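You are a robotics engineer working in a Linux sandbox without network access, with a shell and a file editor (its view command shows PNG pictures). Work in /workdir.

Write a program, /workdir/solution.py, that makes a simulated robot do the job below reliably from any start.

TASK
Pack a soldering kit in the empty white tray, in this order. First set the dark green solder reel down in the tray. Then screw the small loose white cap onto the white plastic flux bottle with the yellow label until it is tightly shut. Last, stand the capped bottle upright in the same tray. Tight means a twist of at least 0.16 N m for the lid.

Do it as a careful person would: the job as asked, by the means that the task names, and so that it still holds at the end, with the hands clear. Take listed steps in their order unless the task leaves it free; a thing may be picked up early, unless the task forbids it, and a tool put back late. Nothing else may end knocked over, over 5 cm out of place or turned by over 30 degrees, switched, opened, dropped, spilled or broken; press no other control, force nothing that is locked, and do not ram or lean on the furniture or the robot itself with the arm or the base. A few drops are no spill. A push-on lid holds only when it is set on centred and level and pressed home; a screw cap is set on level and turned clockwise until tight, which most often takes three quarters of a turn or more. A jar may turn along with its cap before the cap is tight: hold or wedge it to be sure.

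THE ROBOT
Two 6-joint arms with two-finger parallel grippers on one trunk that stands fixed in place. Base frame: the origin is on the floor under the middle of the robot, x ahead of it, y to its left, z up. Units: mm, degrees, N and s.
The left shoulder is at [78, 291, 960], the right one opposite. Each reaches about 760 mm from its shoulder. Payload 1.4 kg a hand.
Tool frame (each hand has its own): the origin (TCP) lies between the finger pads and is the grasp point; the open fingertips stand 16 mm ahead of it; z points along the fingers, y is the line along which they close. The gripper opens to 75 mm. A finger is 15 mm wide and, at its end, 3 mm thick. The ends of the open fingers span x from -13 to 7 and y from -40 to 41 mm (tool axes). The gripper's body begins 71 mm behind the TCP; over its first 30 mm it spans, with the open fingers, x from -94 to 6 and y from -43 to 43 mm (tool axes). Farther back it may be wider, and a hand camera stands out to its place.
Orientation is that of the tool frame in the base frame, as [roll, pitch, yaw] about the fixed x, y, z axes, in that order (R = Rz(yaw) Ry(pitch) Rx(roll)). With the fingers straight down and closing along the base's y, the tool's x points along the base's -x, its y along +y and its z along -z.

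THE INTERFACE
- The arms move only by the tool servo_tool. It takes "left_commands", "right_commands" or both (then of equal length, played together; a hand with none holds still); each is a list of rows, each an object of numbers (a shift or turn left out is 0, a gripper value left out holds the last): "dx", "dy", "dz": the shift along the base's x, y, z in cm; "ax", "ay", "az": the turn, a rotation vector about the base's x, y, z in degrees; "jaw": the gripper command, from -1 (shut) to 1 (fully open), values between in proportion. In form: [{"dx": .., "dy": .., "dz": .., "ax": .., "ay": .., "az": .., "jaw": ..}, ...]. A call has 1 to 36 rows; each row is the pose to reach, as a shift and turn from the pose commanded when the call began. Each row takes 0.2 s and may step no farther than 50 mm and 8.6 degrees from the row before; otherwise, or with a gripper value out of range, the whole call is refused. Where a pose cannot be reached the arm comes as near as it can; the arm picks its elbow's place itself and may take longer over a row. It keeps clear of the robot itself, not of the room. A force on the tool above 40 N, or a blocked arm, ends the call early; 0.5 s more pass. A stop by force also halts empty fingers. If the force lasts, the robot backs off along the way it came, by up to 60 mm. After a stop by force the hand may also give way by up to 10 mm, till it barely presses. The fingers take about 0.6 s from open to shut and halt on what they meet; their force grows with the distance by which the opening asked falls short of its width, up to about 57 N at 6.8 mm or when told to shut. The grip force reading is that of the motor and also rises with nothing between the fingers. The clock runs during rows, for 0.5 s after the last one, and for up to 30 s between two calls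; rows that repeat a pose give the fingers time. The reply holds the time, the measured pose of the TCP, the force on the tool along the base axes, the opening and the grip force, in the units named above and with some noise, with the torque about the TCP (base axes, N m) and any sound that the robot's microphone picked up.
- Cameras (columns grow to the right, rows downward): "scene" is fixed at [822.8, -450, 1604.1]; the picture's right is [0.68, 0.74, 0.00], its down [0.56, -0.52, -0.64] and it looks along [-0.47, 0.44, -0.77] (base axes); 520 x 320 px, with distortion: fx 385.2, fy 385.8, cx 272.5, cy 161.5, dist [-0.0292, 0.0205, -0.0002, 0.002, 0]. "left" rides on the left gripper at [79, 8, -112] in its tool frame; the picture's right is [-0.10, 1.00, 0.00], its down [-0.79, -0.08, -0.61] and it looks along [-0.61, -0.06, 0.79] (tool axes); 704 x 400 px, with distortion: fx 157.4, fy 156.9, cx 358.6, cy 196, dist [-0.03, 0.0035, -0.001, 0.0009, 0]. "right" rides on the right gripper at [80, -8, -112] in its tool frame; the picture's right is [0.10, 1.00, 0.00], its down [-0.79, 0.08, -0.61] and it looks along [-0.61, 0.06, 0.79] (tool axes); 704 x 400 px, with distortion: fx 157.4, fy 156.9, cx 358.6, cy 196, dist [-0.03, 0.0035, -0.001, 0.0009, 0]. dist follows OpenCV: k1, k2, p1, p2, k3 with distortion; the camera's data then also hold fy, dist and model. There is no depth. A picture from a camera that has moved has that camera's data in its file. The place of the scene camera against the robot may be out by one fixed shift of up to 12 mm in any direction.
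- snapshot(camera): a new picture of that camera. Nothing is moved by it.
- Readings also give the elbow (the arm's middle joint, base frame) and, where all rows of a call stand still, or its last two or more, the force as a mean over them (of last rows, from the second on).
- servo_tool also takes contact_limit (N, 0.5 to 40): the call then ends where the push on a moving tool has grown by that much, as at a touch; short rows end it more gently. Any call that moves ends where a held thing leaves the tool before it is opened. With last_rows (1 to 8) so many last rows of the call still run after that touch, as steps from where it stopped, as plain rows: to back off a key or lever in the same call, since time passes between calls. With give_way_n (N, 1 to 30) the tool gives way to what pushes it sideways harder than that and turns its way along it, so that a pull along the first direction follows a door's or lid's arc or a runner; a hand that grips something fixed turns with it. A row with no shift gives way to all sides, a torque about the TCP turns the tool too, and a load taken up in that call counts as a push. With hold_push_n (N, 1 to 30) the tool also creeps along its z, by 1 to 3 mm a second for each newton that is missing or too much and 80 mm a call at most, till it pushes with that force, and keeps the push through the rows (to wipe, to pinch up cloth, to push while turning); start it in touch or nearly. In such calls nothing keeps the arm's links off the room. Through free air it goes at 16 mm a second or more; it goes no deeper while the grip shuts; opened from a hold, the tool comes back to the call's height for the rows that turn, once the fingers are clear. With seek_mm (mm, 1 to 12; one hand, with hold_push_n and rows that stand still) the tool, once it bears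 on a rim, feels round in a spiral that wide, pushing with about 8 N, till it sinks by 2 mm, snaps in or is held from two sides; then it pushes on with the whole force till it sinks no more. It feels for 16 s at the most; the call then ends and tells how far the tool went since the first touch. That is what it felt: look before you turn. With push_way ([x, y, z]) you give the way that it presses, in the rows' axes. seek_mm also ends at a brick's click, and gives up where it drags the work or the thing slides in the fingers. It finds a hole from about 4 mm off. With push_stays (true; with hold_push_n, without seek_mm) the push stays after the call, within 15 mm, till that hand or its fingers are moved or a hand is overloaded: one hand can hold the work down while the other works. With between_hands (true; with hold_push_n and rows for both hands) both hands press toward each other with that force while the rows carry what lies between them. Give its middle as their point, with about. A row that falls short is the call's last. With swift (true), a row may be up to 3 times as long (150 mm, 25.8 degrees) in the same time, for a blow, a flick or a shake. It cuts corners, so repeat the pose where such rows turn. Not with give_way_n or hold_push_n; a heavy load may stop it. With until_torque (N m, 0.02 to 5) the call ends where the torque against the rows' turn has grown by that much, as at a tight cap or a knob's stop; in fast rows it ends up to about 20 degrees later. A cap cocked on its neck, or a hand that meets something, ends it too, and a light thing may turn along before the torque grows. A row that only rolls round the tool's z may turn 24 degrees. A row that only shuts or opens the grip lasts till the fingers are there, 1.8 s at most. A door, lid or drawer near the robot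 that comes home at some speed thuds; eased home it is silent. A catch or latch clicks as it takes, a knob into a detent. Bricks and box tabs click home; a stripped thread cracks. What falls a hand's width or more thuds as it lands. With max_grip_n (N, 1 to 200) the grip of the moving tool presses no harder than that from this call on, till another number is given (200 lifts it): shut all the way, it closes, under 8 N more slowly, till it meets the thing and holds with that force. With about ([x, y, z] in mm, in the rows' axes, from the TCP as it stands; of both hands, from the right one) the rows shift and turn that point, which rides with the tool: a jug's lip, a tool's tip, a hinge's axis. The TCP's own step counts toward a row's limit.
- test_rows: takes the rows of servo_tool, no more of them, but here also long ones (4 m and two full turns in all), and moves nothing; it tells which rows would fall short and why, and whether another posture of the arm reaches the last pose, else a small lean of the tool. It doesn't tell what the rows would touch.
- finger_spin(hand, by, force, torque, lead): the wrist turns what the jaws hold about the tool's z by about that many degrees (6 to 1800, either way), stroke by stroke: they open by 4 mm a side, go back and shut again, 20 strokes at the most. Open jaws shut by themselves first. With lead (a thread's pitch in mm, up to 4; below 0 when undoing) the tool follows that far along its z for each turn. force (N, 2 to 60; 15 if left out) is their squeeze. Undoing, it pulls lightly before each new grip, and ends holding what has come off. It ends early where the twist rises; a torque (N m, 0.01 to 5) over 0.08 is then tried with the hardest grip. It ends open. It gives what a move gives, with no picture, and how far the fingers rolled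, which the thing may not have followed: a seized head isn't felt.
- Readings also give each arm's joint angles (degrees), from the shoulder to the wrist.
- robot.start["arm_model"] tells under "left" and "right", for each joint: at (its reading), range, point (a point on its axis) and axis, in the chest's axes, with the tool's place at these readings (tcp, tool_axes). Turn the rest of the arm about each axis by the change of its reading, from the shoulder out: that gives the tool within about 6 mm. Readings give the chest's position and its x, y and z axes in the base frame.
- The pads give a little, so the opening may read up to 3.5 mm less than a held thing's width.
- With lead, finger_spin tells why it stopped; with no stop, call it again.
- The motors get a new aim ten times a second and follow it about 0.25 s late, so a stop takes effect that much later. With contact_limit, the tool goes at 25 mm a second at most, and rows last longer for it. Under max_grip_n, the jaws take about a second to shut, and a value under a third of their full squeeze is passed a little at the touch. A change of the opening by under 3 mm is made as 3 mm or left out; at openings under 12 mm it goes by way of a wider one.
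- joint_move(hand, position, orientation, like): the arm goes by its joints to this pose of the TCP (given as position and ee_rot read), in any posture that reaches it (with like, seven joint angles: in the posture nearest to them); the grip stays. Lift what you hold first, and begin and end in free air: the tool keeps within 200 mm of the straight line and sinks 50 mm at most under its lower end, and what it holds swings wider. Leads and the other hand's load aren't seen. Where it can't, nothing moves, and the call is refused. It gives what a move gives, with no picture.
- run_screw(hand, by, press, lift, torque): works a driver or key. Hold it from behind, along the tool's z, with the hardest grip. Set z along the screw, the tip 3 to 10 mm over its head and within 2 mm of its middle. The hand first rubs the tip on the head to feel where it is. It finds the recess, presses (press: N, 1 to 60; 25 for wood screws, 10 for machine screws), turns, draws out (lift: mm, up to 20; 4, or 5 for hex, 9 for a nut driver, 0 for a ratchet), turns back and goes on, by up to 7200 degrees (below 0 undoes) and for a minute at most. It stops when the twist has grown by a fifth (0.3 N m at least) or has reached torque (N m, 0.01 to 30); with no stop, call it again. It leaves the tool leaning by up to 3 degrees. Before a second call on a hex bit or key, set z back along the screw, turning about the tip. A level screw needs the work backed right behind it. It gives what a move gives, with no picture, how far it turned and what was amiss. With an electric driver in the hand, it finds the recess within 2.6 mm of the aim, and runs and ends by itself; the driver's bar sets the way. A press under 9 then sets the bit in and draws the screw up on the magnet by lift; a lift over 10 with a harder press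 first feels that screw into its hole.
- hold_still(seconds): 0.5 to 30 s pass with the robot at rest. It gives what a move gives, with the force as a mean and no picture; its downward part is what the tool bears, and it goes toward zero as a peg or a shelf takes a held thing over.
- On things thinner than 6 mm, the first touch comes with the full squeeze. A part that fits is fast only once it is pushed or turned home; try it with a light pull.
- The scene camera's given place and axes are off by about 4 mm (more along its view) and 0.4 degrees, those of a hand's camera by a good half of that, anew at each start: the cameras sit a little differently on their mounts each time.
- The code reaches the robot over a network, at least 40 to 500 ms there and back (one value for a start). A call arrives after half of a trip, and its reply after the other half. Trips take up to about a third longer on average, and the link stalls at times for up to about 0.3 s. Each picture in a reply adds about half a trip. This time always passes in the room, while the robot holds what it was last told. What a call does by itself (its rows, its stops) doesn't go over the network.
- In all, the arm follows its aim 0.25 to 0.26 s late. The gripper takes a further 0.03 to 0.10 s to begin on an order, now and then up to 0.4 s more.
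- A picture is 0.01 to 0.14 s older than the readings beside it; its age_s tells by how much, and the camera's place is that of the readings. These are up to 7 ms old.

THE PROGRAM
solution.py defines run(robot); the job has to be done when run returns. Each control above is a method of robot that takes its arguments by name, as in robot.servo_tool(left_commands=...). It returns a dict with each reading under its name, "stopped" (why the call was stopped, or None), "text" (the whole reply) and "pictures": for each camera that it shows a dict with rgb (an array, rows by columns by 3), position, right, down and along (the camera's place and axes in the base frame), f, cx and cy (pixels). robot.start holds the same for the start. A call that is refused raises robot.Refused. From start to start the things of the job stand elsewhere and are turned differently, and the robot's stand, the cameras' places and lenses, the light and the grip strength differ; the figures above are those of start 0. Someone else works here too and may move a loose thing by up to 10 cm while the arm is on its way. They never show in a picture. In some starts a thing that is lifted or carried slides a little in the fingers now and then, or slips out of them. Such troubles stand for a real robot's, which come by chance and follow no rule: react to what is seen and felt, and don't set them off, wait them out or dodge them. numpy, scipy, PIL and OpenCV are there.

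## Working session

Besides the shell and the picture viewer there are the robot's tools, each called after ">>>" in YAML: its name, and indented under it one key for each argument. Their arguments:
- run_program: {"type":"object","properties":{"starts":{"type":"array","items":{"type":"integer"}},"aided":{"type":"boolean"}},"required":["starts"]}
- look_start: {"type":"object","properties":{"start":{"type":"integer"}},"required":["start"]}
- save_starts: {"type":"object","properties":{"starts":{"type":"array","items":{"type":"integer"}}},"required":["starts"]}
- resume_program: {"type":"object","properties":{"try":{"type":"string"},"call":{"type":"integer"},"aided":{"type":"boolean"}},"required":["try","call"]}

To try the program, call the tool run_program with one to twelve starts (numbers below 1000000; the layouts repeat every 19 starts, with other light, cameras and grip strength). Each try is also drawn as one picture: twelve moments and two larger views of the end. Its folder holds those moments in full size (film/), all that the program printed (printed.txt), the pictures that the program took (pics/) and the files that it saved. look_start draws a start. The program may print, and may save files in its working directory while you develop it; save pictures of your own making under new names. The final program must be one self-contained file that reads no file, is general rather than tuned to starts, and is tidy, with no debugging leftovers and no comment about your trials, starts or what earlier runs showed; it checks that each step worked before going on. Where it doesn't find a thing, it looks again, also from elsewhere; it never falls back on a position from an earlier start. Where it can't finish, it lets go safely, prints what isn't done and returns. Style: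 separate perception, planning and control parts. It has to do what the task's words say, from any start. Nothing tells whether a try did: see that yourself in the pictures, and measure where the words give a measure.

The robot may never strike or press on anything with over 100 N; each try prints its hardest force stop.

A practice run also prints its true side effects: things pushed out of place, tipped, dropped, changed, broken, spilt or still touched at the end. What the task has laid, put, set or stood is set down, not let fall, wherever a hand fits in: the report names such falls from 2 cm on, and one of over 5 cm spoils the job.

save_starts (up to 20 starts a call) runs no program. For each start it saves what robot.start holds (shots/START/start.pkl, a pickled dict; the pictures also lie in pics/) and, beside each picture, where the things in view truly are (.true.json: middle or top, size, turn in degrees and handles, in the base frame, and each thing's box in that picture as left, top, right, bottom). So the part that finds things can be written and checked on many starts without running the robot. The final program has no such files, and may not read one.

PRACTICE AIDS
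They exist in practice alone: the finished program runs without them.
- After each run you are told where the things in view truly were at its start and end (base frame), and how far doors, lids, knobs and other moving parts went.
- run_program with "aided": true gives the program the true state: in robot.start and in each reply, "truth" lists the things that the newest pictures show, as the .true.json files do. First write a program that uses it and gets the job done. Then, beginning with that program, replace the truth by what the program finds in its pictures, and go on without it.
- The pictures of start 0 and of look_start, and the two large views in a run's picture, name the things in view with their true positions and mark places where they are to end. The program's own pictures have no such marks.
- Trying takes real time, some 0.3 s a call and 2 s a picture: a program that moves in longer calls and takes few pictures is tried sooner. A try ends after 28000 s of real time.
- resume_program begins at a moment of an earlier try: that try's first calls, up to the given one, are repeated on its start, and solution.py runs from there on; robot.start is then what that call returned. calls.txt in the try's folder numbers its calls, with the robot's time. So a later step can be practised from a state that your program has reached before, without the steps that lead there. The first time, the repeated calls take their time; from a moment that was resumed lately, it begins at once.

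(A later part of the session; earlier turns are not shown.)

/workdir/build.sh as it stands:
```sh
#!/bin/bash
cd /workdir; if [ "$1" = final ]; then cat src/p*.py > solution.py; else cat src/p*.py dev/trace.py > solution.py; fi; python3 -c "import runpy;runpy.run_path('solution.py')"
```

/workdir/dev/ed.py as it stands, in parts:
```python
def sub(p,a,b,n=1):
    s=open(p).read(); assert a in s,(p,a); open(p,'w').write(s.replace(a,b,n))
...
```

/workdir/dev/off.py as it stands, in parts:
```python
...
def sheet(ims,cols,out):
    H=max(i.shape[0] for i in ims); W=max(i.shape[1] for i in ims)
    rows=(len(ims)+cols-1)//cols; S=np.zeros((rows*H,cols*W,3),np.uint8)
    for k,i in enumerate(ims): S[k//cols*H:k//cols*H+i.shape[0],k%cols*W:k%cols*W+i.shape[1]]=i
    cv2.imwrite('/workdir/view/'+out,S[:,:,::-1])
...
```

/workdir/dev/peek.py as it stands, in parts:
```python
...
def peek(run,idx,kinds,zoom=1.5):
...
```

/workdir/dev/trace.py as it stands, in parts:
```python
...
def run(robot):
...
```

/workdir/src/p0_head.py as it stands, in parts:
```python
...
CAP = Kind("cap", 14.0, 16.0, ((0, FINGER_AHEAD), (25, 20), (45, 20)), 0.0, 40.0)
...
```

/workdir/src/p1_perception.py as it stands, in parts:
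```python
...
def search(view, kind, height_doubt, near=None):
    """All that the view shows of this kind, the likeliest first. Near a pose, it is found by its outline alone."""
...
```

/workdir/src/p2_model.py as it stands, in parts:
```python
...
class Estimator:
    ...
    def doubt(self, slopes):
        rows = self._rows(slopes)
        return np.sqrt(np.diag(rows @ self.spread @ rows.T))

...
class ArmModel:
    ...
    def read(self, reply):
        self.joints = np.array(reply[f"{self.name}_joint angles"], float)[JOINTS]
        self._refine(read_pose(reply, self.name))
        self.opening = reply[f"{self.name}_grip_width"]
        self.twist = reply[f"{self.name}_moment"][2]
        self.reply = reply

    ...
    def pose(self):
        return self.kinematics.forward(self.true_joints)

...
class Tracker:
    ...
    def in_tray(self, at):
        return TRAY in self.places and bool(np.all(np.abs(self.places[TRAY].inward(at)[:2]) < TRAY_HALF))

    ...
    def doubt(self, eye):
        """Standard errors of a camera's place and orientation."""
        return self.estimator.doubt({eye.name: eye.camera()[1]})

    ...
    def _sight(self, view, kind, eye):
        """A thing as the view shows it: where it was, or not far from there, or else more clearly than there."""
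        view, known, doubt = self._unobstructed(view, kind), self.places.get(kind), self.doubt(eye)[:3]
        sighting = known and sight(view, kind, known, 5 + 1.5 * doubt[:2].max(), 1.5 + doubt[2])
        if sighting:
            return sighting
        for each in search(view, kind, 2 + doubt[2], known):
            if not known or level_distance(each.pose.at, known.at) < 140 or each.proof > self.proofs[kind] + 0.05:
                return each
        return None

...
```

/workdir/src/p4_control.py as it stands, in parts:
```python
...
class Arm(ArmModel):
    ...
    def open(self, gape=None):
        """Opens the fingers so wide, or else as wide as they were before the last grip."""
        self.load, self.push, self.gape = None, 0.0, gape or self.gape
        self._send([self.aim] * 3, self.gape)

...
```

```bash
cd /workdir && cat dev/trace.py dev/replay.py dev/peek.py dev/off.py dev/sum.py show.sh dev/ed.py dev/t_plan.py; ls runs | tail -20; ls shots
```

```text
# ---------------- development tracing ----------------
import pickle, sys, traceback, time
np.set_printoptions(suppress=True, precision=1, linewidth=200)
NAMES={'tray':'parts tray','reel':'solder reel','cap':'lid','bottle':'flux bottle','capped bottle':'flux bottle'}
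DEV=dict(truth={},views=[],clock=0,depth=0,last={})
STOP_AT_SETBACK=False
import builtins
LOG=[]
def say(*a): LOG.append(' '.join(map(str,(f"{DEV['clock']:6.1f}",' '*DEV['depth'],*a))))
def print(*a,**k):
    LOG.append(' '.join(map(str,a))); builtins.print(' '.join(map(str,a))[:160])
def true_foot(name):
    t=DEV['truth'].get(NAMES[name])
    if t: return np.array([t['centre'][0],t['centre'][1],t['foot_top_z'][0]])
class Spy:
    def __init__(s,r): s.r=r; s.start=r.start; s.Refused=r.Refused; s.n=0; s.eat(r.start)
    def eat(s,rep):
        DEV['clock']=rep.get('clock',DEV['clock'])
        for t in rep.get('truth',[]) or []:
            n=t['name']
            if n in NAMES.values():
                DEV['truth'][n]=t; o=DEV['last'].get(n)
                if o is None or np.linalg.norm(np.subtract(o['centre'],t['centre']))>4 or abs(o['tilt']-t['tilt'])>3:
                    if o is not None and not any(a.load and (NAMES[a.load.kind.name]==n or a.load.kind is CAPPED and n=='lid') for a in P.arms): say(f'   * call {s.n}',n,t['centre'],'tilt',t['tilt'],'yaw',t['yaw'])
                    DEV['last'][n]=t
        txt=[l for l in rep.get('text','').split('\n') if l and not l.startswith(('left_','right_','chest','clock','left joints','right joints'))]
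        if txt and 'left_position' in rep and s.n: say(f'   ! call {s.n}',txt)
    def __getattr__(s,k):
        def f(**kw):
            s.n+=1; rep=getattr(s.r,k)(**kw); s.eat(rep); DEV['n']=s.n; return rep
        return f
def wrap(cls,name,show=None):
    f=getattr(cls,name)
    def g(self,*a,**k):
        say(name,*[getattr(x,'name',getattr(x,'side',None)) or (x.at if isinstance(x,Pose) else x if isinstance(x,(np.ndarray,float)) else '') for x in a],f"[{DEV.get('n')}]"); DEV['depth']+=1
        try: r=f(self,*a,**k)
        finally: DEV['depth']-=1
        if show: show(self,a,r)
        return r
    setattr(cls,name,g)
for n in [n for n in vars(Packer) if not n.startswith('_') and n not in('other','lookouts','locate','work','park','find','obstacles','choose','free_spots','watch_load','grip')]: wrap(Packer,n)
wrap(Arm,'close_on',lambda s,a,r:say('  width',s.opening,'sag',s.sag))
_view=Tracker.view
def view(self,arm,picture=None):
    v=_view(self,arm,picture)
    DEV['views'].append(dict(n=DEV.get('n',0),cam=arm.name,png=cv2.imencode('.png',v.rgb)[1],pose=(v.pose.at,v.pose.axes),focal=v.focal,centre=v.centre,lens=v.lens,truth=dict(DEV['truth']),
        hands=[(a.name,a.pose.at,a.pose.axes,a.opening,a.load and (a.load.kind.name,a.load.pose.at.copy(),a.load.pose.axes)) for a in self.arms],places={k.name:(p.at,p.axes) for k,p in self.places.items()},kinds=[k.name for k in self.kinds],doubt=self.doubt(arm)))
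    return v
Tracker.view=view
_look=Tracker.look
def look(self,arm=None,picture=None):
    seen=_look(self,arm,picture); o=[]
    for k in seen:
        t=true_foot(k.name); p=(arm.pose*arm.load.pose).at if arm and arm.load and arm.load.kind is k else self.places[k].at
        o.append(f"{k.name}{np.round(p-t,1) if t is not None else np.round(p)}")
    say('look',len(DEV['views'])-1,arm.name if arm else 'scene',*o,(f'| load {arm.load.pose.at} tilt {arm.load.tilt:.1f} sag {arm.sag}' if arm and arm.load else ''))
    return seen
Tracker.look=look
_follow=Arm.follow
def follow(self,poses,push=None):
    _follow(self,poses,push); T=DEV['truth']; push=self.push>0
    if self.load and self.load.kind in (CAP,CAPPED) and self.name=='left' and self.pose.at[2]>870 and (push or P.right.opening<60 or self.load.kind is CAP and self.pose.at[2]<900) and 'lid' in T:
        say('   cap',self.pose.at-poses[-1].at,'az',round(azimuth_of(self.pose)),'rel',(T['lid']['yaw']-T['flux bottle']['yaw'])%360,np.subtract(T['lid']['centre'],T['flux bottle']['centre']),'Mz',self.twist,self.reply['right_moment'][2])
    elif self.load and self.load.kind in (CAP,CAPPED) and self.name=='left' and self.pose.at[2]>870 and (push or P.right.opening<60):
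        say('   cap',self.pose.at-poses[-1].at,'az',round(azimuth_of(self.pose)),'Mz',self.twist,self.reply['right_moment'][2])
Arm.follow=follow
_send=Arm._send
def send(self,*a,**k):
    j0,a0=self.joints.copy(),self.aim.copy()
    try: _send(self,*a,**k)
    finally:
        DEV.setdefault('moves',[]).append(dict(side=self.name,j0=j0,a0=a0,aims=np.array(a[0]),j1=self.joints.copy(),flex=self.flex(self.true_joints,self.push),push=self.push,sag=self.sag.copy(),load=self.load and self.load.kind.name,n=DEV['n'],at=self.pose.at))
        t=self.load and DEV['truth'].get(NAMES[self.load.kind.name])
        if t:
            p=self.pose.inward(t['centre']); o=DEV.get('inhand')
            if o is None or o[0] is not self.load or np.linalg.norm(p-o[1])>2.5 or abs(t['tilt']-o[2])>3:
                say(f"   # call {DEV['n']} in hand",p,'tilt',t['tilt'],'believed',self.load.pose.outward(self.load.kind.height/2*UP),'z',t['foot_top_z'][0],'w',self.opening); DEV['inhand']=(self.load,p,t['tilt'])
        if not self.load and self is P.left: pass
Arm._send=send
_init=Packer.__init__
def init(self,robot):
    global P; P=self; _init(self,robot)
Packer.__init__=init
_run=run
def run(robot):
    try: _run(Spy(robot))
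    except Exception: LOG.append(traceback.format_exc()); builtins.print(LOG[-1][-500:])
    finally:
        pickle.dump(DEV['views'],open('views.pkl','wb')); pickle.dump(DEV.get('moves'),open('moves.pkl','wb'))
        say('edge',P.edge,'offsets',*[P.tracker.estimator[n] for n in ('left','right','scene')],'cpu',round(time.process_time()))

        open('trace.txt','w').write('\n'.join(LOG))
"""replays the recorded views of runs through the tracker"""
exec(open("/workdir/dev/batch.py").read().split("\nif __na"+"me__")[0])
class Fake:
    def __init__(s,st): s.start=st
def start_of(run):
    n=int(run.split('start')[-1]); f=run+'/start.pkl'
    return pickle.load(open(f if os.path.exists(f) else f'/workdir/shots/{n}/start.pkl','rb'))
import os
def replay(run,hook=None):
    p=Packer(Fake(start_of(run))); tr=p.tracker; V=load_views(run); washeld=set(); out=[]
    if V[1]['cam']=='scene' and V[1]['n']==0: V=[None]+V[1:]
    for i,d in enumerate(V):
        if d is None: continue
        pic=rawpic(run,d); eye=tr.scene
        for a,h in zip(p.arms,d['hands']):
            if d['cam']==a.name:
                eye=a; j=a.nominal.inverse(View(pic).pose*a.given_mount.inverse()); a.joints=j
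            else:
                j=a.kinematics.inverse(Pose(h[1],h[2]))
                if j is not None: a.joints=j-a.offsets
            a.opening=h[3]; a.load=h[4] and Load(KINDS[h[4][0]],Pose(h[4][1].copy(),h[4][2]),None)
        kinds=[KINDS[k] for k in d['kinds']]
        if (CAPPED in kinds)!=(CAPPED in tr.kinds):
            tr.exchange(*((BOTTLE,CAPPED) if CAPPED in kinds else (CAPPED,BOTTLE))); tr.note(CAP)
            if CAPPED in kinds and 'capped bottle' in d['places']: tr.note(CAPPED,true_pose(d,'bottle').at)
        held={a.load.kind for a in p.arms if a.load}
        for k in held: tr.note(k)
        for k in washeld-held:
            if k.name in d['places']: tr.note(k,true_pose(d,k.name).at+[2,-2,0])
        washeld=held
        if held and eye is p.right and not eye.load: continue
        if hook: hook(i,d,p,eye,pic)
        seen=tr.look(eye,pic)
        E={k:tr.places[k].at-true_pose(d,k.name).at for k in seen if k not in held and true_pose(d,k.name) is not None}
        yaw=(heading(tr.places[TRAY].axes[:,0])-heading(true_pose(d,'tray').axes[:,0])+90)%180-90 if TRAY in seen else 0
        out.append((i,d['cam'],E,yaw,seen))
    return out
def one(run):
    out=replay(run); E=[(np.linalg.norm(e[:2]),i,c,k.name,e) for i,c,D,_,_ in out for k,e in D.items()]
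    cnt={k.name[:4]:sum(k in o[4] for o in out) for k in (TRAY,REEL,CAP,BOTTLE,CAPPED)}
    s=f"{run[-11:]} views {len(out)} {cnt} rms {np.sqrt(np.mean([e[0]**2 for e in E])):.1f} "+' '.join(f'{i}{c[0]}:{k}{np.round(e[:2]).astype(int)}' for d,i,c,k,e in E if d>8)+' '.join(f' {i}{c[0]}:yaw{y:.0f}' for i,c,_,y,_ in out if abs(y)>3)
    return s
if __name__=='__main__':
    from multiprocessing import Pool
    cv2.setNumThreads(1)
    runs=sorted(r for a in sys.argv[1:] for r in glob.glob(f'/workdir/runs/{a}*'))
    with Pool(2) as pool:
        for s in pool.imap(one,runs): print(s,flush=True)
exec(open('/workdir/dev/replay.py').read().replace("__name__=='__main__'","False"))
def peek(run,idx,kinds,zoom=1.5):
    run=glob.glob(f'/workdir/runs/{run}')[0]; ims=[]; f=Tracker._sight; cur={}
    def g(self,view,kind,eye):
        s=f(self,view,kind,eye)
        if cur['i'] in idx and kind.name in kinds:
            print(cur['i'],kind.name,s and (s.pose.at,round(s.support,2),round(s.visible,2)),'true',true_pose(cur['d'],kind.name).at,'known',self.places.get(kind) and self.places[kind].at)
            ims.append(draw(self._unobstructed(view,kind),([(kind,s.pose,(255,0,0))] if s else [])+[(kind,true_pose(cur['d'],kind.name),(0,255,0))],zoom=zoom))
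        return s
    class Stop(Exception): pass
    def hook(i,d,*a):
        if i>max(idx): raise Stop
        cur.update(i=i,d=d)
    Tracker._sight=g
    try: replay(run,hook)
    except Stop: pass
    Tracker._sight=f
    return ims
"""offline access to the views of a run"""
import sys, glob, pickle, numpy as np, cv2
np.set_printoptions(suppress=True, precision=2, linewidth=180)
exec(''.join(open(f).read() for f in sorted(glob.glob('/workdir/src/p*.py'))))
KINDS={k.name:k for k in (TRAY,REEL,CAP,BOTTLE,CAPPED)}
NAMES={'tray':'parts tray','reel':'solder reel','cap':'lid','bottle':'flux bottle','capped bottle':'flux bottle'}
def views(run):
    run=sorted(glob.glob(f'/workdir/runs/{run}*'))[-1]
    return pickle.load(open(run+'/views.pkl','rb'))
def mk(d,mask=True):
    at,ax=d['pose']
    v=View(dict(rgb=cv2.imdecode(d['png'],1),position=at,right=ax[:,0],down=ax[:,1],along=ax[:,2],f=d['focal'][0],fy=d['focal'][1],cx=d['centre'][0],cy=d['centre'][1],dist=d['lens']))
    if mask: v=v.without(Pose(h[1],h[2]).outward(part) for h in d['hands'] for part in hand_parts(h[3]))
    return v
def true_pose(d,name):
    t=d['truth'].get(NAMES[name])
    if t is None: return None
    return Pose(np.array([t['centre'][0],t['centre'][1],t['foot_top_z'][0]]),turn((t['yaw'] if name=='tray' else 0)*UP))
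def draw(v,items=(),zoom=2,crop=None,shade=True,gamma=1):
    im=v.rgb.copy()
    if gamma!=1: im=np.uint8(255*(im/255)**gamma)
    im=cv2.resize(im,None,fx=zoom,fy=zoom,interpolation=cv2.INTER_CUBIC)
    if shade:
        for c in cv2.findContours(cv2.resize(v.clear,None,fx=zoom,fy=zoom,interpolation=cv2.INTER_NEAREST),cv2.RETR_LIST,cv2.CHAIN_APPROX_NONE)[0]: cv2.polylines(im,[c],True,(0,120,255),1)
    for kind,pose,col in items:
        for pts,_ in EDGES[kind](v,pose):
            for p in v.project(pts): cv2.circle(im,tuple(np.int32(np.round((p+0.5)*zoom-0.5)).tolist()),0 if zoom<4 else 1,col,-1)
    if crop is not None:
        c,h=crop; c=np.int32((np.array(c)+.5)*zoom); h=int(h*zoom); im=cv2.copyMakeBorder(im,h,h,h,h,0); c=np.clip(c,0,[im.shape[1]-2*h,im.shape[0]-2*h]); im=im[c[1]:c[1]+2*h,c[0]:c[0]+2*h].copy()
    return im
def sheet(ims,cols,out):
    H=max(i.shape[0] for i in ims); W=max(i.shape[1] for i in ims)
    rows=(len(ims)+cols-1)//cols; S=np.zeros((rows*H,cols*W,3),np.uint8)
    for k,i in enumerate(ims): S[k//cols*H:k//cols*H+i.shape[0],k%cols*W:k%cols*W+i.shape[1]]=i
    cv2.imwrite('/workdir/view/'+out,S[:,:,::-1])
def quality(v,kind,p,turns=()):
    s=fit_outline(v,EDGES[kind],p,4,3,[UP] if kind is TRAY else turns)
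    if s is None: return 0,None
    st,off,_,_=edge_profiles(v,EDGES[kind],s.pose,1.5,np.zeros((0,3)))
    return float(np.mean(st[:,len(off)//2]/(st.max(1)+3))),s
def tune(setp,x0,steps,items,rounds=3):
    x=np.array(x0,float); steps=np.array(steps,float)
    def f(x):
        setp(x); return np.mean([quality(*i)[0] for i in items])
    best=f(x); print('start',x,round(best,4))
    for r in range(rounds):
        for k in range(len(x)):
            for sg in (1,-1):
                moved=False
                while True:
                    y=x.copy(); y[k]+=sg*steps[k]; q=f(y)
                    if q>best+2e-4: best,x,moved=q,y,True
                    else: break
                if moved: break
        print(r,x,round(best,4)); steps=steps*0.6
    setp(x); return x
import sys,glob,re
for r in sorted(glob.glob(f'/workdir/runs/{sys.argv[1]}*'),key=lambda s:(s.split('_start')[0],int(s.split('start')[-1]))):
    L=open(r+'/trace.txt').read().split('\n'); print('==',r.split('/')[-1],'looks',sum(' look ' in l for l in L),'seat tries',sum(bool(re.search(r' cap \[.* (7\d|6[3-9])\.\] Mz',l)) for l in L)+1)
    for l in L:
        if re.search(r'While|Not done|Traceback|Error|  \* call|  ! call|packed|tight:',l): print('  ',re.sub(r'\.0(?=[,\]])','',re.sub(' +',' ',l))[:int(sys.argv[2]) if len(sys.argv)>2 else 170])
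#!/bin/bash
# show.sh run-prefix start [cols]
cd /workdir; cat runs/$1_start$2/trace.txt | sed 's/  */ /g; s/\.0,/,/g; s/\.0\]/]/g; s/\[ /[/g; s/ 0\. \]/]/g; s/capped bottle/capped/g; s/ sag \[.*//' | cut -c1-${3:-170}
def sub(p,a,b,n=1):
    s=open(p).read(); assert a in s,(p,a); open(p,'w').write(s.replace(a,b,n))
def cut(p,a,b,new):
    s=open(p).read(); i=s.index(a); j=s.index(b,i) if b else len(s); open(p,'w').write(s[:i]+new+s[j:])
H,P,M,L,C,T=['/workdir/src/'+n for n in ('p0_head.py','p1_perception.py','p2_model.py','p3_planning.py','p4_control.py','p5_task.py')]
exec(open('/workdir/dev/off.py').read())
import json,time
class Fake:
    def __init__(s,st): s.start=st
def layout(n):
    st=pickle.load(open(f'/workdir/shots/{n}/start.pkl','rb'))
    T={}
    for f in glob.glob(f'/workdir/shots/{n}/**/*.true.json',recursive=True):
        j=json.load(open(f))
        for t in (j if isinstance(j,list) else j.get('things',[])): T[t['name']]=t
    d=dict(truth=T); return st,{KINDS[k]:true_pose(d,k) for k in ('tray','reel','cap','bottle')}
def el(arm,pose): 
    j=arm.kinematics.inverse(pose); return None if j is None else round(j[2])
if __name__=='__main__':
  for n in range(19):
    st,pl=layout(n); p=Packer(Fake(st)); p.places.update(pl); L,R=p.arms; o=[n]
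    p.edge=front_edge(View(st['pictures']['scene']))
    def tr(kind,spots):
        c=plan_transfer(p.arms,kind,spots,p.places)
        if c is None: o.append(f'{kind.name}: NONE'); return
        arm,load,az=c
        for s in spots:
            a2=grip_azimuth(arm,load,s,Obstacles(p.places,[kind]))
            if a2 is not None: break
        o.append(f'{kind.name[:4]} {arm.name[0]} t{load.tilt:.0f} sw{az-arm.heading_to(load.origin):.0f}/{a2-arm.heading_to(s):.0f} el{el(arm,load.hand_for(load.origin,az))}/{el(arm,load.hand_for(s,a2))} |')
        p.places[kind]=Pose(np.array(s))
    tr(REEL,tray_spots(REEL,p.places))
    def fake_transfer(kind,spots): b=p.places[kind].at; tr(kind,spots()); o.append(f'moved {level_distance(b,p.places[kind].at):.0f} |')
    p.transfer=fake_transfer
    try: p.make_capping_room(BOTTLE)
    except Setback as e: o.append(str(e))
    at=p.places[BOTTLE].at; az=plan_capping(L,R,at,p.places,1.5)
    cap=grip_on(CAP,*CAP.grips[0],at)
    if az is not None: o.append(f'hold sw{az-R.heading_to(at):.0f} el{el(R,hold_pose(at+30*UP,az))} screw el{[el(L,cap.hand_for(at+117*UP,L.heading_to(at)+s)) for s in (85,0,-35)]} |')
    def fake_take(kind,plan):
        c=plan(); o.append('cap NONE' if c is None else f'cap sw{c[2]-L.heading_to(c[1].origin):.0f} el{el(L,c[1].hand_for(c[1].origin,c[2]))} |')
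    p.take=fake_take; p.take_cap()
    p.places[CAPPED]=p.places.pop(BOTTLE); p.places.pop(CAP)
    tr(CAPPED,tray_spots(CAPPED,p.places))
    print(*o)
015_start0
016_start0
017_start1
017_start2
017_start3
017_start4
017_start5
017_start6
018_start5
019_start5
020_start1
020_start3
020_start5
021_start4
022_start4
023_start4
024_start1
024_start2
024_start3
024_start4
0
1
10
11
12
13
14
15
16
17
18
2
3
4
5
6
7
8
9
```

```bash
cd /workdir && python3 - <<'E'
exec(open('dev/ed.py').read())
sub('dev/trace.py',"def run(robot):\n","def run(robot):\n    pickle.dump(dict(robot.start),open('start.pkl','wb'))\n")
E
./build.sh && OMP_NUM_THREADS=1 python3 dev/t_plan.py | cut -c1-200; cat > /tmp/pk.py <<'E'
exec(open('/workdir/dev/peek.py').read())
sheet(peek('017_start6',[30],['cap'],2),1,'a.png')
E
python3 /tmp/pk.py
```

```text
0 reel r t45 sw0/20 el130/94 | hold sw0 el120 screw el[84, 68, 72] | cap sw0 el92 | capp l t55 sw0/0 el145/107 |
1 reel r t45 sw0/0 el148/129 | hold sw0 el116 screw el[96, 83, 86] | cap sw-20 el61 | capp l t55 sw0/20 el153/73 |
2 reel r t45 sw0/0 el127/122 | hold sw0 el88 screw el[69, 47, 52] | cap sw60 el87 | capp l t55 sw0/0 el135/88 |
3 reel r t45 sw0/0 el125/111 | bott l t55 sw0/0 el130/135 | moved 20 | hold sw0 el100 screw el[68, 46, 51] | cap sw0 el92 | capp l t55 sw0/-20 el135/84 |
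4 reel r t45 sw0/0 el116/103 | hold sw0 el104 screw el[70, 49, 54] | cap sw100 el68 | capp l t55 sw0/-20 el136/99 |
5 reel r t45 sw0/60 el115/112 | hold sw0 el130 screw el[75, 57, 61] | cap sw60 el97 | capp l t55 sw0/0 el139/99 |
6 reel r t45 sw0/-20 el102/113 | hold sw0 el92 screw el[69, 49, 54] | cap sw40 el68 | capp l t55 sw0/0 el136/93 |
7 reel r t45 sw0/40 el162/131 | bott l t55 sw0/0 el135/139 | moved 54 | hold sw-36 el97 screw el[75, 57, 61] | cap sw80 el106 | capp l t55 sw0/0 el139/134 |
8 reel r t45 sw0/60 el137/89 | hold sw0 el134 screw el[66, 42, 48] | cap sw0 el59 | capp l t55 sw0/0 el134/53 |
9 reel r t45 sw20/0 el65/108 | bott l t55 sw0/0 el130/134 | moved 21 | hold sw0 el106 screw el[67, 45, 50] | cap sw100 el52 | capp l t55 sw0/0 el134/91 |
10 reel r t45 sw0/40 el118/105 | hold sw0 el120 screw el[94, 81, 84] | cap sw0 el65 | capp l t55 sw0/-40 el152/73 |
11 reel r t45 sw0/-20 el109/116 | bott l t55 sw0/0 el132/139 | moved 39 | hold sw-24 el101 screw el[74, 56, 60] | cap sw40 el72 | capp l t55 sw0/0 el139/105 |
12 reel r t45 sw0/40 el124/104 | bott l t55 sw0/0 el132/138 | moved 23 | hold sw-36 el70 screw el[72, 53, 58] | cap sw100 el112 | capp l t55 sw0/-20 el138/128 |
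13 reel r t45 sw80/0 el119/149 | bott l t55 sw0/0 el133/136 | moved 42 | hold sw0 el120 screw el[70, 50, 55] | cap sw100 el112 | capp l t55 sw0/0 el136/107 |
14 reel r t45 sw0/0 el105/125 | hold sw0 el103 screw el[68, 47, 52] | cap sw20 el51 | capp l t55 sw0/0 el135/98 |
15 reel r t45 sw0/20 el153/111 | hold sw-24 el114 screw el[93, 80, 83] | cap sw0 el98 | capp l t55 sw0/0 el151/130 |
16 reel r t45 sw0/40 el151/107 | hold sw0 el130 screw el[79, 62, 66] | cap sw0 el81 | capp l t55 sw0/-40 el142/78 |
17 reel r t45 sw40/20 el100/98 | bott l t55 sw0/0 el120/139 | moved 132 | hold sw0 el45 screw el[75, 57, 61] | cap sw-40 el78 | capp l t55 sw0/0 el139/95 |
18 reel r t45 sw60/-20 el88/120 | hold sw-12 el105 screw el[69, 48, 53] | cap sw0 el78 | capp l t55 sw0/0 el135/92 |
30 cap (array([ 591.4 , -206.78,  752.13]), 0.75, 1.0) true [640. 336. 750.] known None
```

View /workdir/view/a.png

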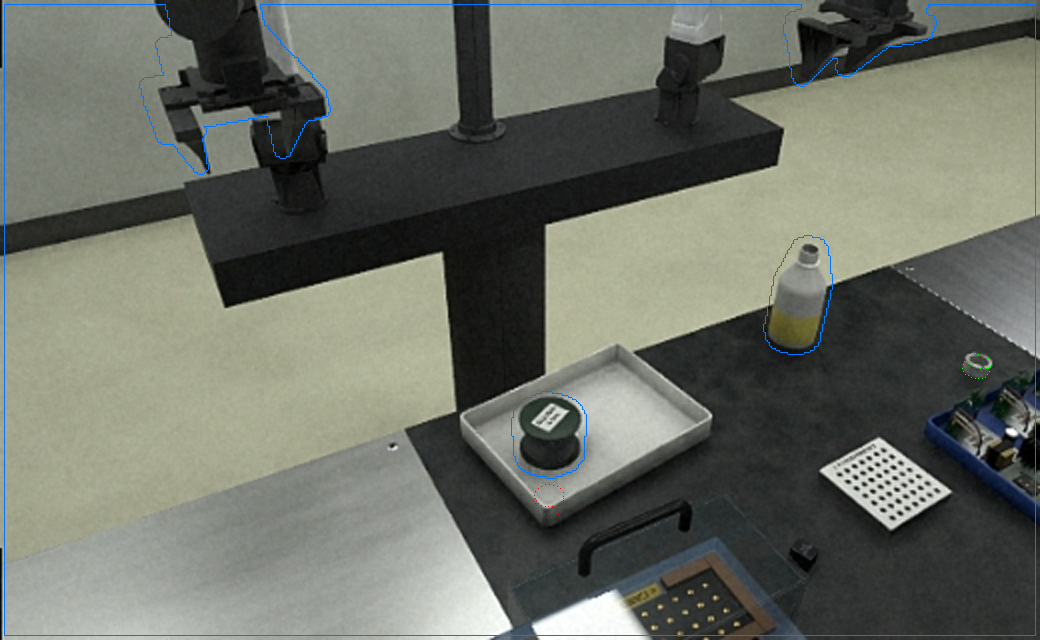

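```bash
cd /workdir && python3 - <<'E'
exec(open('dev/ed.py').read())
sub(M,"""        for each in search(view, kind, 2 + doubt[2], known):
            if not known""","""        for each in search(view, kind, 2 + doubt[2], known):
            if kind is CAP and self.in_tray(each.pose.at):  # the tray's corners look like it
                continue
            if not known""")
E
./build.sh && python3 /tmp/pk.py
```

```text
30 cap None true [640. 336. 750.] known None
```

>>> run_program:
  starts: [2,0,5,6,7,8]
  aided: true

```text
start 2: the program ran to its end; ended at 362 s after 177 calls; force stops 0; side effects: none; picture: runs/025_start2/film.png
truly, at the start (base frame, mm): solder reel middle [503.0, -334.0, 772.0], turned -52.0 degrees; parts tray middle [509.0, -69.0, 765.0], turned -87.0 degrees; flux bottle middle [491.0, 200.0, 814.0], turned 155.0 degrees; lid middle [468.0, 270.0, 758.0], turned -90.0 degrees
truly, at the end (base frame, mm): solder reel middle [460.0, -71.0, 776.0], turned -26.0 degrees; parts tray middle [509.0, -69.0, 765.0], turned -87.0 degrees; flux bottle middle [547.0, -52.0, 818.0], turned 114.0 degrees; lid middle [547.0, -52.0, 877.0], turned -24.0 degrees
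truly, parts that move: tester hood turns from 0 (shut) to 92 (open) degrees: -0 at the start, -0 to -0 on the way, -0 at the end; test button slides from 0 (shut) to 3 (open) mm: -0 at the start, -0 to -0 on the way, -0 at the end; tool drawer slides from 0 (shut) to 380 (open) mm: 0 at the start, 0 to 0 on the way, 0 at the end; spares drawer slides from 0 (shut) to 380 (open) mm: 0 at the start, 0 to 0 on the way, 0 at the end; stock cupboard door turns from 0 (shut) to 110 (open) degrees: 0 at the start, 0 to 0 on the way, 0 at the end; inspect button slides from 0 (shut) to 3 (open) mm: -0 at the start, -0 to -0 on the way, -0 at the end
While trying to set the reel down in the tray: the right arm was stopped: stopped in row 3 (right hand): the held thing left the tool; the commanded pose is now
The cap is tight: both hands felt at least 0.48 N m.
The kit is packed.

start 0: the program ran to its end; ended at 223 s after 140 calls; force stops 0; side effects: none; picture: runs/025_start0/film.png
truly, at the start (base frame, mm): solder reel middle [483.0, -223.0, 772.0], turned 173.0 degrees; parts tray middle [512.0, -75.0, 765.0], turned 81.0 degrees; flux bottle middle [423.0, 121.0, 814.0], turned -31.0 degrees; lid middle [432.0, 270.0, 758.0], turned -90.0 degrees; calibration plate middle [657.0, 95.0, 757.0], turned -86.0 degrees
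truly, at the end (base frame, mm): solder reel middle [555.0, -84.0, 776.0], turned -154.0 degrees; parts tray middle [512.0, -75.0, 765.0], turned 81.0 degrees; flux bottle middle [458.0, -83.0, 818.0], turned -57.0 degrees; lid middle [458.0, -83.0, 877.0], turned 39.0 degrees
truly, parts that move: inspect button slides from 0 (shut) to 3 (open) mm: -0 at the start, -0 to -0 on the way, -0 at the end; tester hood turns from 0 (shut) to 92 (open) degrees: -0 at the start, -0 to -0 on the way, -0 at the end; test button slides from 0 (shut) to 3 (open) mm: -0 at the start, -0 to -0 on the way, -0 at the end; tool drawer slides from 0 (shut) to 380 (open) mm: 0 at the start, 0 to 0 on the way, 0 at the end; spares drawer slides from 0 (shut) to 380 (open) mm: 0 at the start, 0 to 0 on the way, 0 at the end; read code button slides from 0 (shut) to 3 (open) mm: -0 at the start, -0 to -0 on the way, -0 at the end; stock cupboard door turns from 0 (shut) to 110 (open) degrees: 0 at the start, 0 to 0 on the way, 0 at the end
The cap is tight: both hands felt at least 0.54 N m.
The kit is packed.

start 5: the program ran to its end; ended at 242 s after 137 calls; force stops 0; side effects: none; picture: runs/025_start5/film.png
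truly, at the start (base frame, mm): solder reel middle [534.0, -414.0, 772.0], turned -112.0 degrees; parts tray middle [462.0, -157.0, 765.0], turned 0.0 degrees; flux bottle middle [423.0, 74.0, 814.0], turned 72.0 degrees; lid middle [418.0, 170.0, 758.0], turned -90.0 degrees
truly, at the end (base frame, mm): solder reel middle [454.0, -206.0, 776.0], turned -106.0 degrees; parts tray middle [462.0, -157.0, 765.0], turned 0.0 degrees; flux bottle middle [479.0, -118.0, 818.0], turned 39.0 degrees; lid middle [479.0, -118.0, 877.0], turned -20.0 degrees
truly, parts that move: inspect button slides from 0 (shut) to 3 (open) mm: -0 at the start, -0 to -0 on the way, -0 at the end; read code button slides from 0 (shut) to 3 (open) mm: -0 at the start, -0 to -0 on the way, -0 at the end; calibrate button slides from 0 (shut) to 3 (open) mm: -0 at the start, -0 to -0 on the way, -0 at the end; tester hood turns from 0 (shut) to 92 (open) degrees: -0 at the start, -0 to -0 on the way, -0 at the end; tool drawer slides from 0 (shut) to 380 (open) mm: 0 at the start, 0 to 0 on the way, 0 at the end; test button slides from 0 (shut) to 3 (open) mm: -0 at the start, -0 to -0 on the way, -0 at the end; spares drawer slides from 0 (shut) to 380 (open) mm: 0 at the start, 0 to 0 on the way, 0 at the end; stock cupboard door turns from 0 (shut) to 110 (open) degrees: 0 at the start, 0 to 0 on the way, 0 at the end
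The cap is tight: both hands felt at least 0.46 N m.
The kit is packed.

start 6: the program ran to its end; ended at 225 s after 135 calls; force stops 0; side effects: none; picture: runs/025_start6/film.png
truly, at the start (base frame, mm): solder reel middle [587.0, -333.0, 772.0], turned 163.0 degrees; parts tray middle [521.0, -128.0, 765.0], turned 8.0 degrees; flux bottle middle [486.0, 188.0, 814.0], turned -115.0 degrees; lid middle [501.0, 270.0, 758.0], turned -90.0 degrees
truly, at the end (base frame, mm): solder reel middle [522.0, -175.0, 776.0], turned 162.0 degrees; parts tray middle [521.0, -128.0, 765.0], turned 8.0 degrees; flux bottle middle [532.0, -88.0, 818.0], turned -146.0 degrees; lid middle [532.0, -88.0, 877.0], turned 4.0 degrees
truly, parts that move: tester hood turns from 0 (shut) to 92 (open) degrees: -0 at the start, -0 to -0 on the way, -0 at the end; test button slides from 0 (shut) to 3 (open) mm: -0 at the start, -0 to -0 on the way, -0 at the end; tool drawer slides from 0 (shut) to 380 (open) mm: 0 at the start, 0 to 0 on the way, 0 at the end; spares drawer slides from 0 (shut) to 380 (open) mm: 0 at the start, 0 to 0 on the way, 0 at the end; inspect button slides from 0 (shut) to 3 (open) mm: -0 at the start, -0 to -0 on the way, -0 at the end; read code button slides from 0 (shut) to 3 (open) mm: -0 at the start, -0 to -0 on the way, -0 at the end; calibrate button slides from 0 (shut) to 3 (open) mm: -0 at the start, -0 to -0 on the way, -0 at the end; stock cupboard door turns from 0 (shut) to 110 (open) degrees: 0 at the start, 0 to 0 on the way, 0 at the end
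The cap is tight: both hands felt at least 0.34 N m.
The kit is packed.

start 7: the program ran to its end; ended at 638 s after 322 calls; force stops 0; side effects: none; picture: runs/025_start7/film.png
truly, at the start (base frame, mm): solder reel middle [359.0, -295.0, 772.0], turned 176.0 degrees; parts tray middle [394.0, -55.0, 765.0], turned 0.0 degrees; flux bottle middle [488.0, 184.0, 814.0], turned -68.0 degrees; lid middle [416.0, 220.0, 758.0], turned -90.0 degrees
truly, at the end (base frame, mm): solder reel middle [394.0, -109.0, 776.0], turned -119.0 degrees; parts tray middle [394.0, -55.0, 765.0], turned 0.0 degrees; flux bottle middle [467.0, 107.0, 814.0], turned 170.0 degrees; lid middle [467.0, 107.0, 874.0], turned -96.0 degrees; test button middle [655.0, -410.0, 794.0], slid to -0.0 (shut 0.0, open 3.0); inspect button middle [672.0, 440.0, 808.0], slid to -0.0 (shut 0.0, open 3.0)
truly, parts that move: inspect button slides from 0 (shut) to 3 (open) mm: -0 at the start, -0 to -0 on the way, -0 at the end; read code button slides from 0 (shut) to 3 (open) mm: -0 at the start, -0 to -0 on the way, -0 at the end; calibrate button slides from 0 (shut) to 3 (open) mm: -0 at the start, -0 to -0 on the way, -0 at the end; tester hood turns from 0 (shut) to 92 (open) degrees: -0 at the start, -0 to -0 on the way, -0 at the end; test button slides from 0 (shut) to 3 (open) mm: -0 at the start, -0 to -0 on the way, -0 at the end; tool drawer slides from 0 (shut) to 380 (open) mm: 0 at the start, 0 to 0 on the way, 0 at the end; spares drawer slides from 0 (shut) to 380 (open) mm: 0 at the start, 0 to 0 on the way, 0 at the end
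While trying to set the reel down in the tray: the reel has slid in the fingers.
While trying to set the reel down in the tray: the reel is no longer where it was.
While trying to screw the cap tightly onto the bottle: no clear way for the right hand.
While trying to screw the cap tightly onto the bottle: no clear way for the right hand.
While trying to screw the cap tightly onto the bottle: no clear way for the right hand.
While trying to screw the cap tightly onto the bottle: no clear way for the right hand.
While trying to screw the cap tightly onto the bottle: no clear way for the right hand.
Not done: screw the cap tightly onto the bottle; stand the capped bottle in the tray; check the packed kit.

start 8: the program ran to its end; ended at 245 s after 138 calls; force stops 0; side effects: none; picture: runs/025_start8/film.png
truly, at the start (base frame, mm): solder reel middle [434.0, -451.0, 772.0], turned -53.0 degrees; parts tray middle [550.0, -182.0, 765.0], turned 173.0 degrees; flux bottle middle [428.0, 43.0, 814.0], turned -112.0 degrees; lid middle [490.0, 167.0, 758.0], turned -90.0 degrees
truly, at the end (base frame, mm): solder reel middle [540.0, -230.0, 776.0], turned -43.0 degrees; parts tray middle [550.0, -182.0, 765.0], turned 173.0 degrees; flux bottle middle [570.0, -142.0, 818.0], turned -131.0 degrees; lid middle [570.0, -142.0, 877.0], turned 48.0 degrees
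truly, parts that move: inspect button slides from 0 (shut) to 3 (open) mm: -0 at the start, -0 to -0 on the way, -0 at the end; read code button slides from 0 (shut) to 3 (open) mm: -0 at the start, -0 to -0 on the way, -0 at the end; tester hood turns from 0 (shut) to 92 (open) degrees: -0 at the start, -0 to -0 on the way, -0 at the end; test button slides from 0 (shut) to 3 (open) mm: -0 at the start, -0 to -0 on the way, -0 at the end; tool drawer slides from 0 (shut) to 380 (open) mm: 0 at the start, 0 to 0 on the way, 0 at the end; belt speed dial turns from -90 (shut) to 90 (open) degrees: 0 at the start, 0 to 0 on the way, 0 at the end; spares drawer slides from 0 (shut) to 380 (open) mm: 0 at the start, 0 to 0 on the way, 0 at the end
The cap is tight: both hands felt at least 0.54 N m.
The kit is packed.
```

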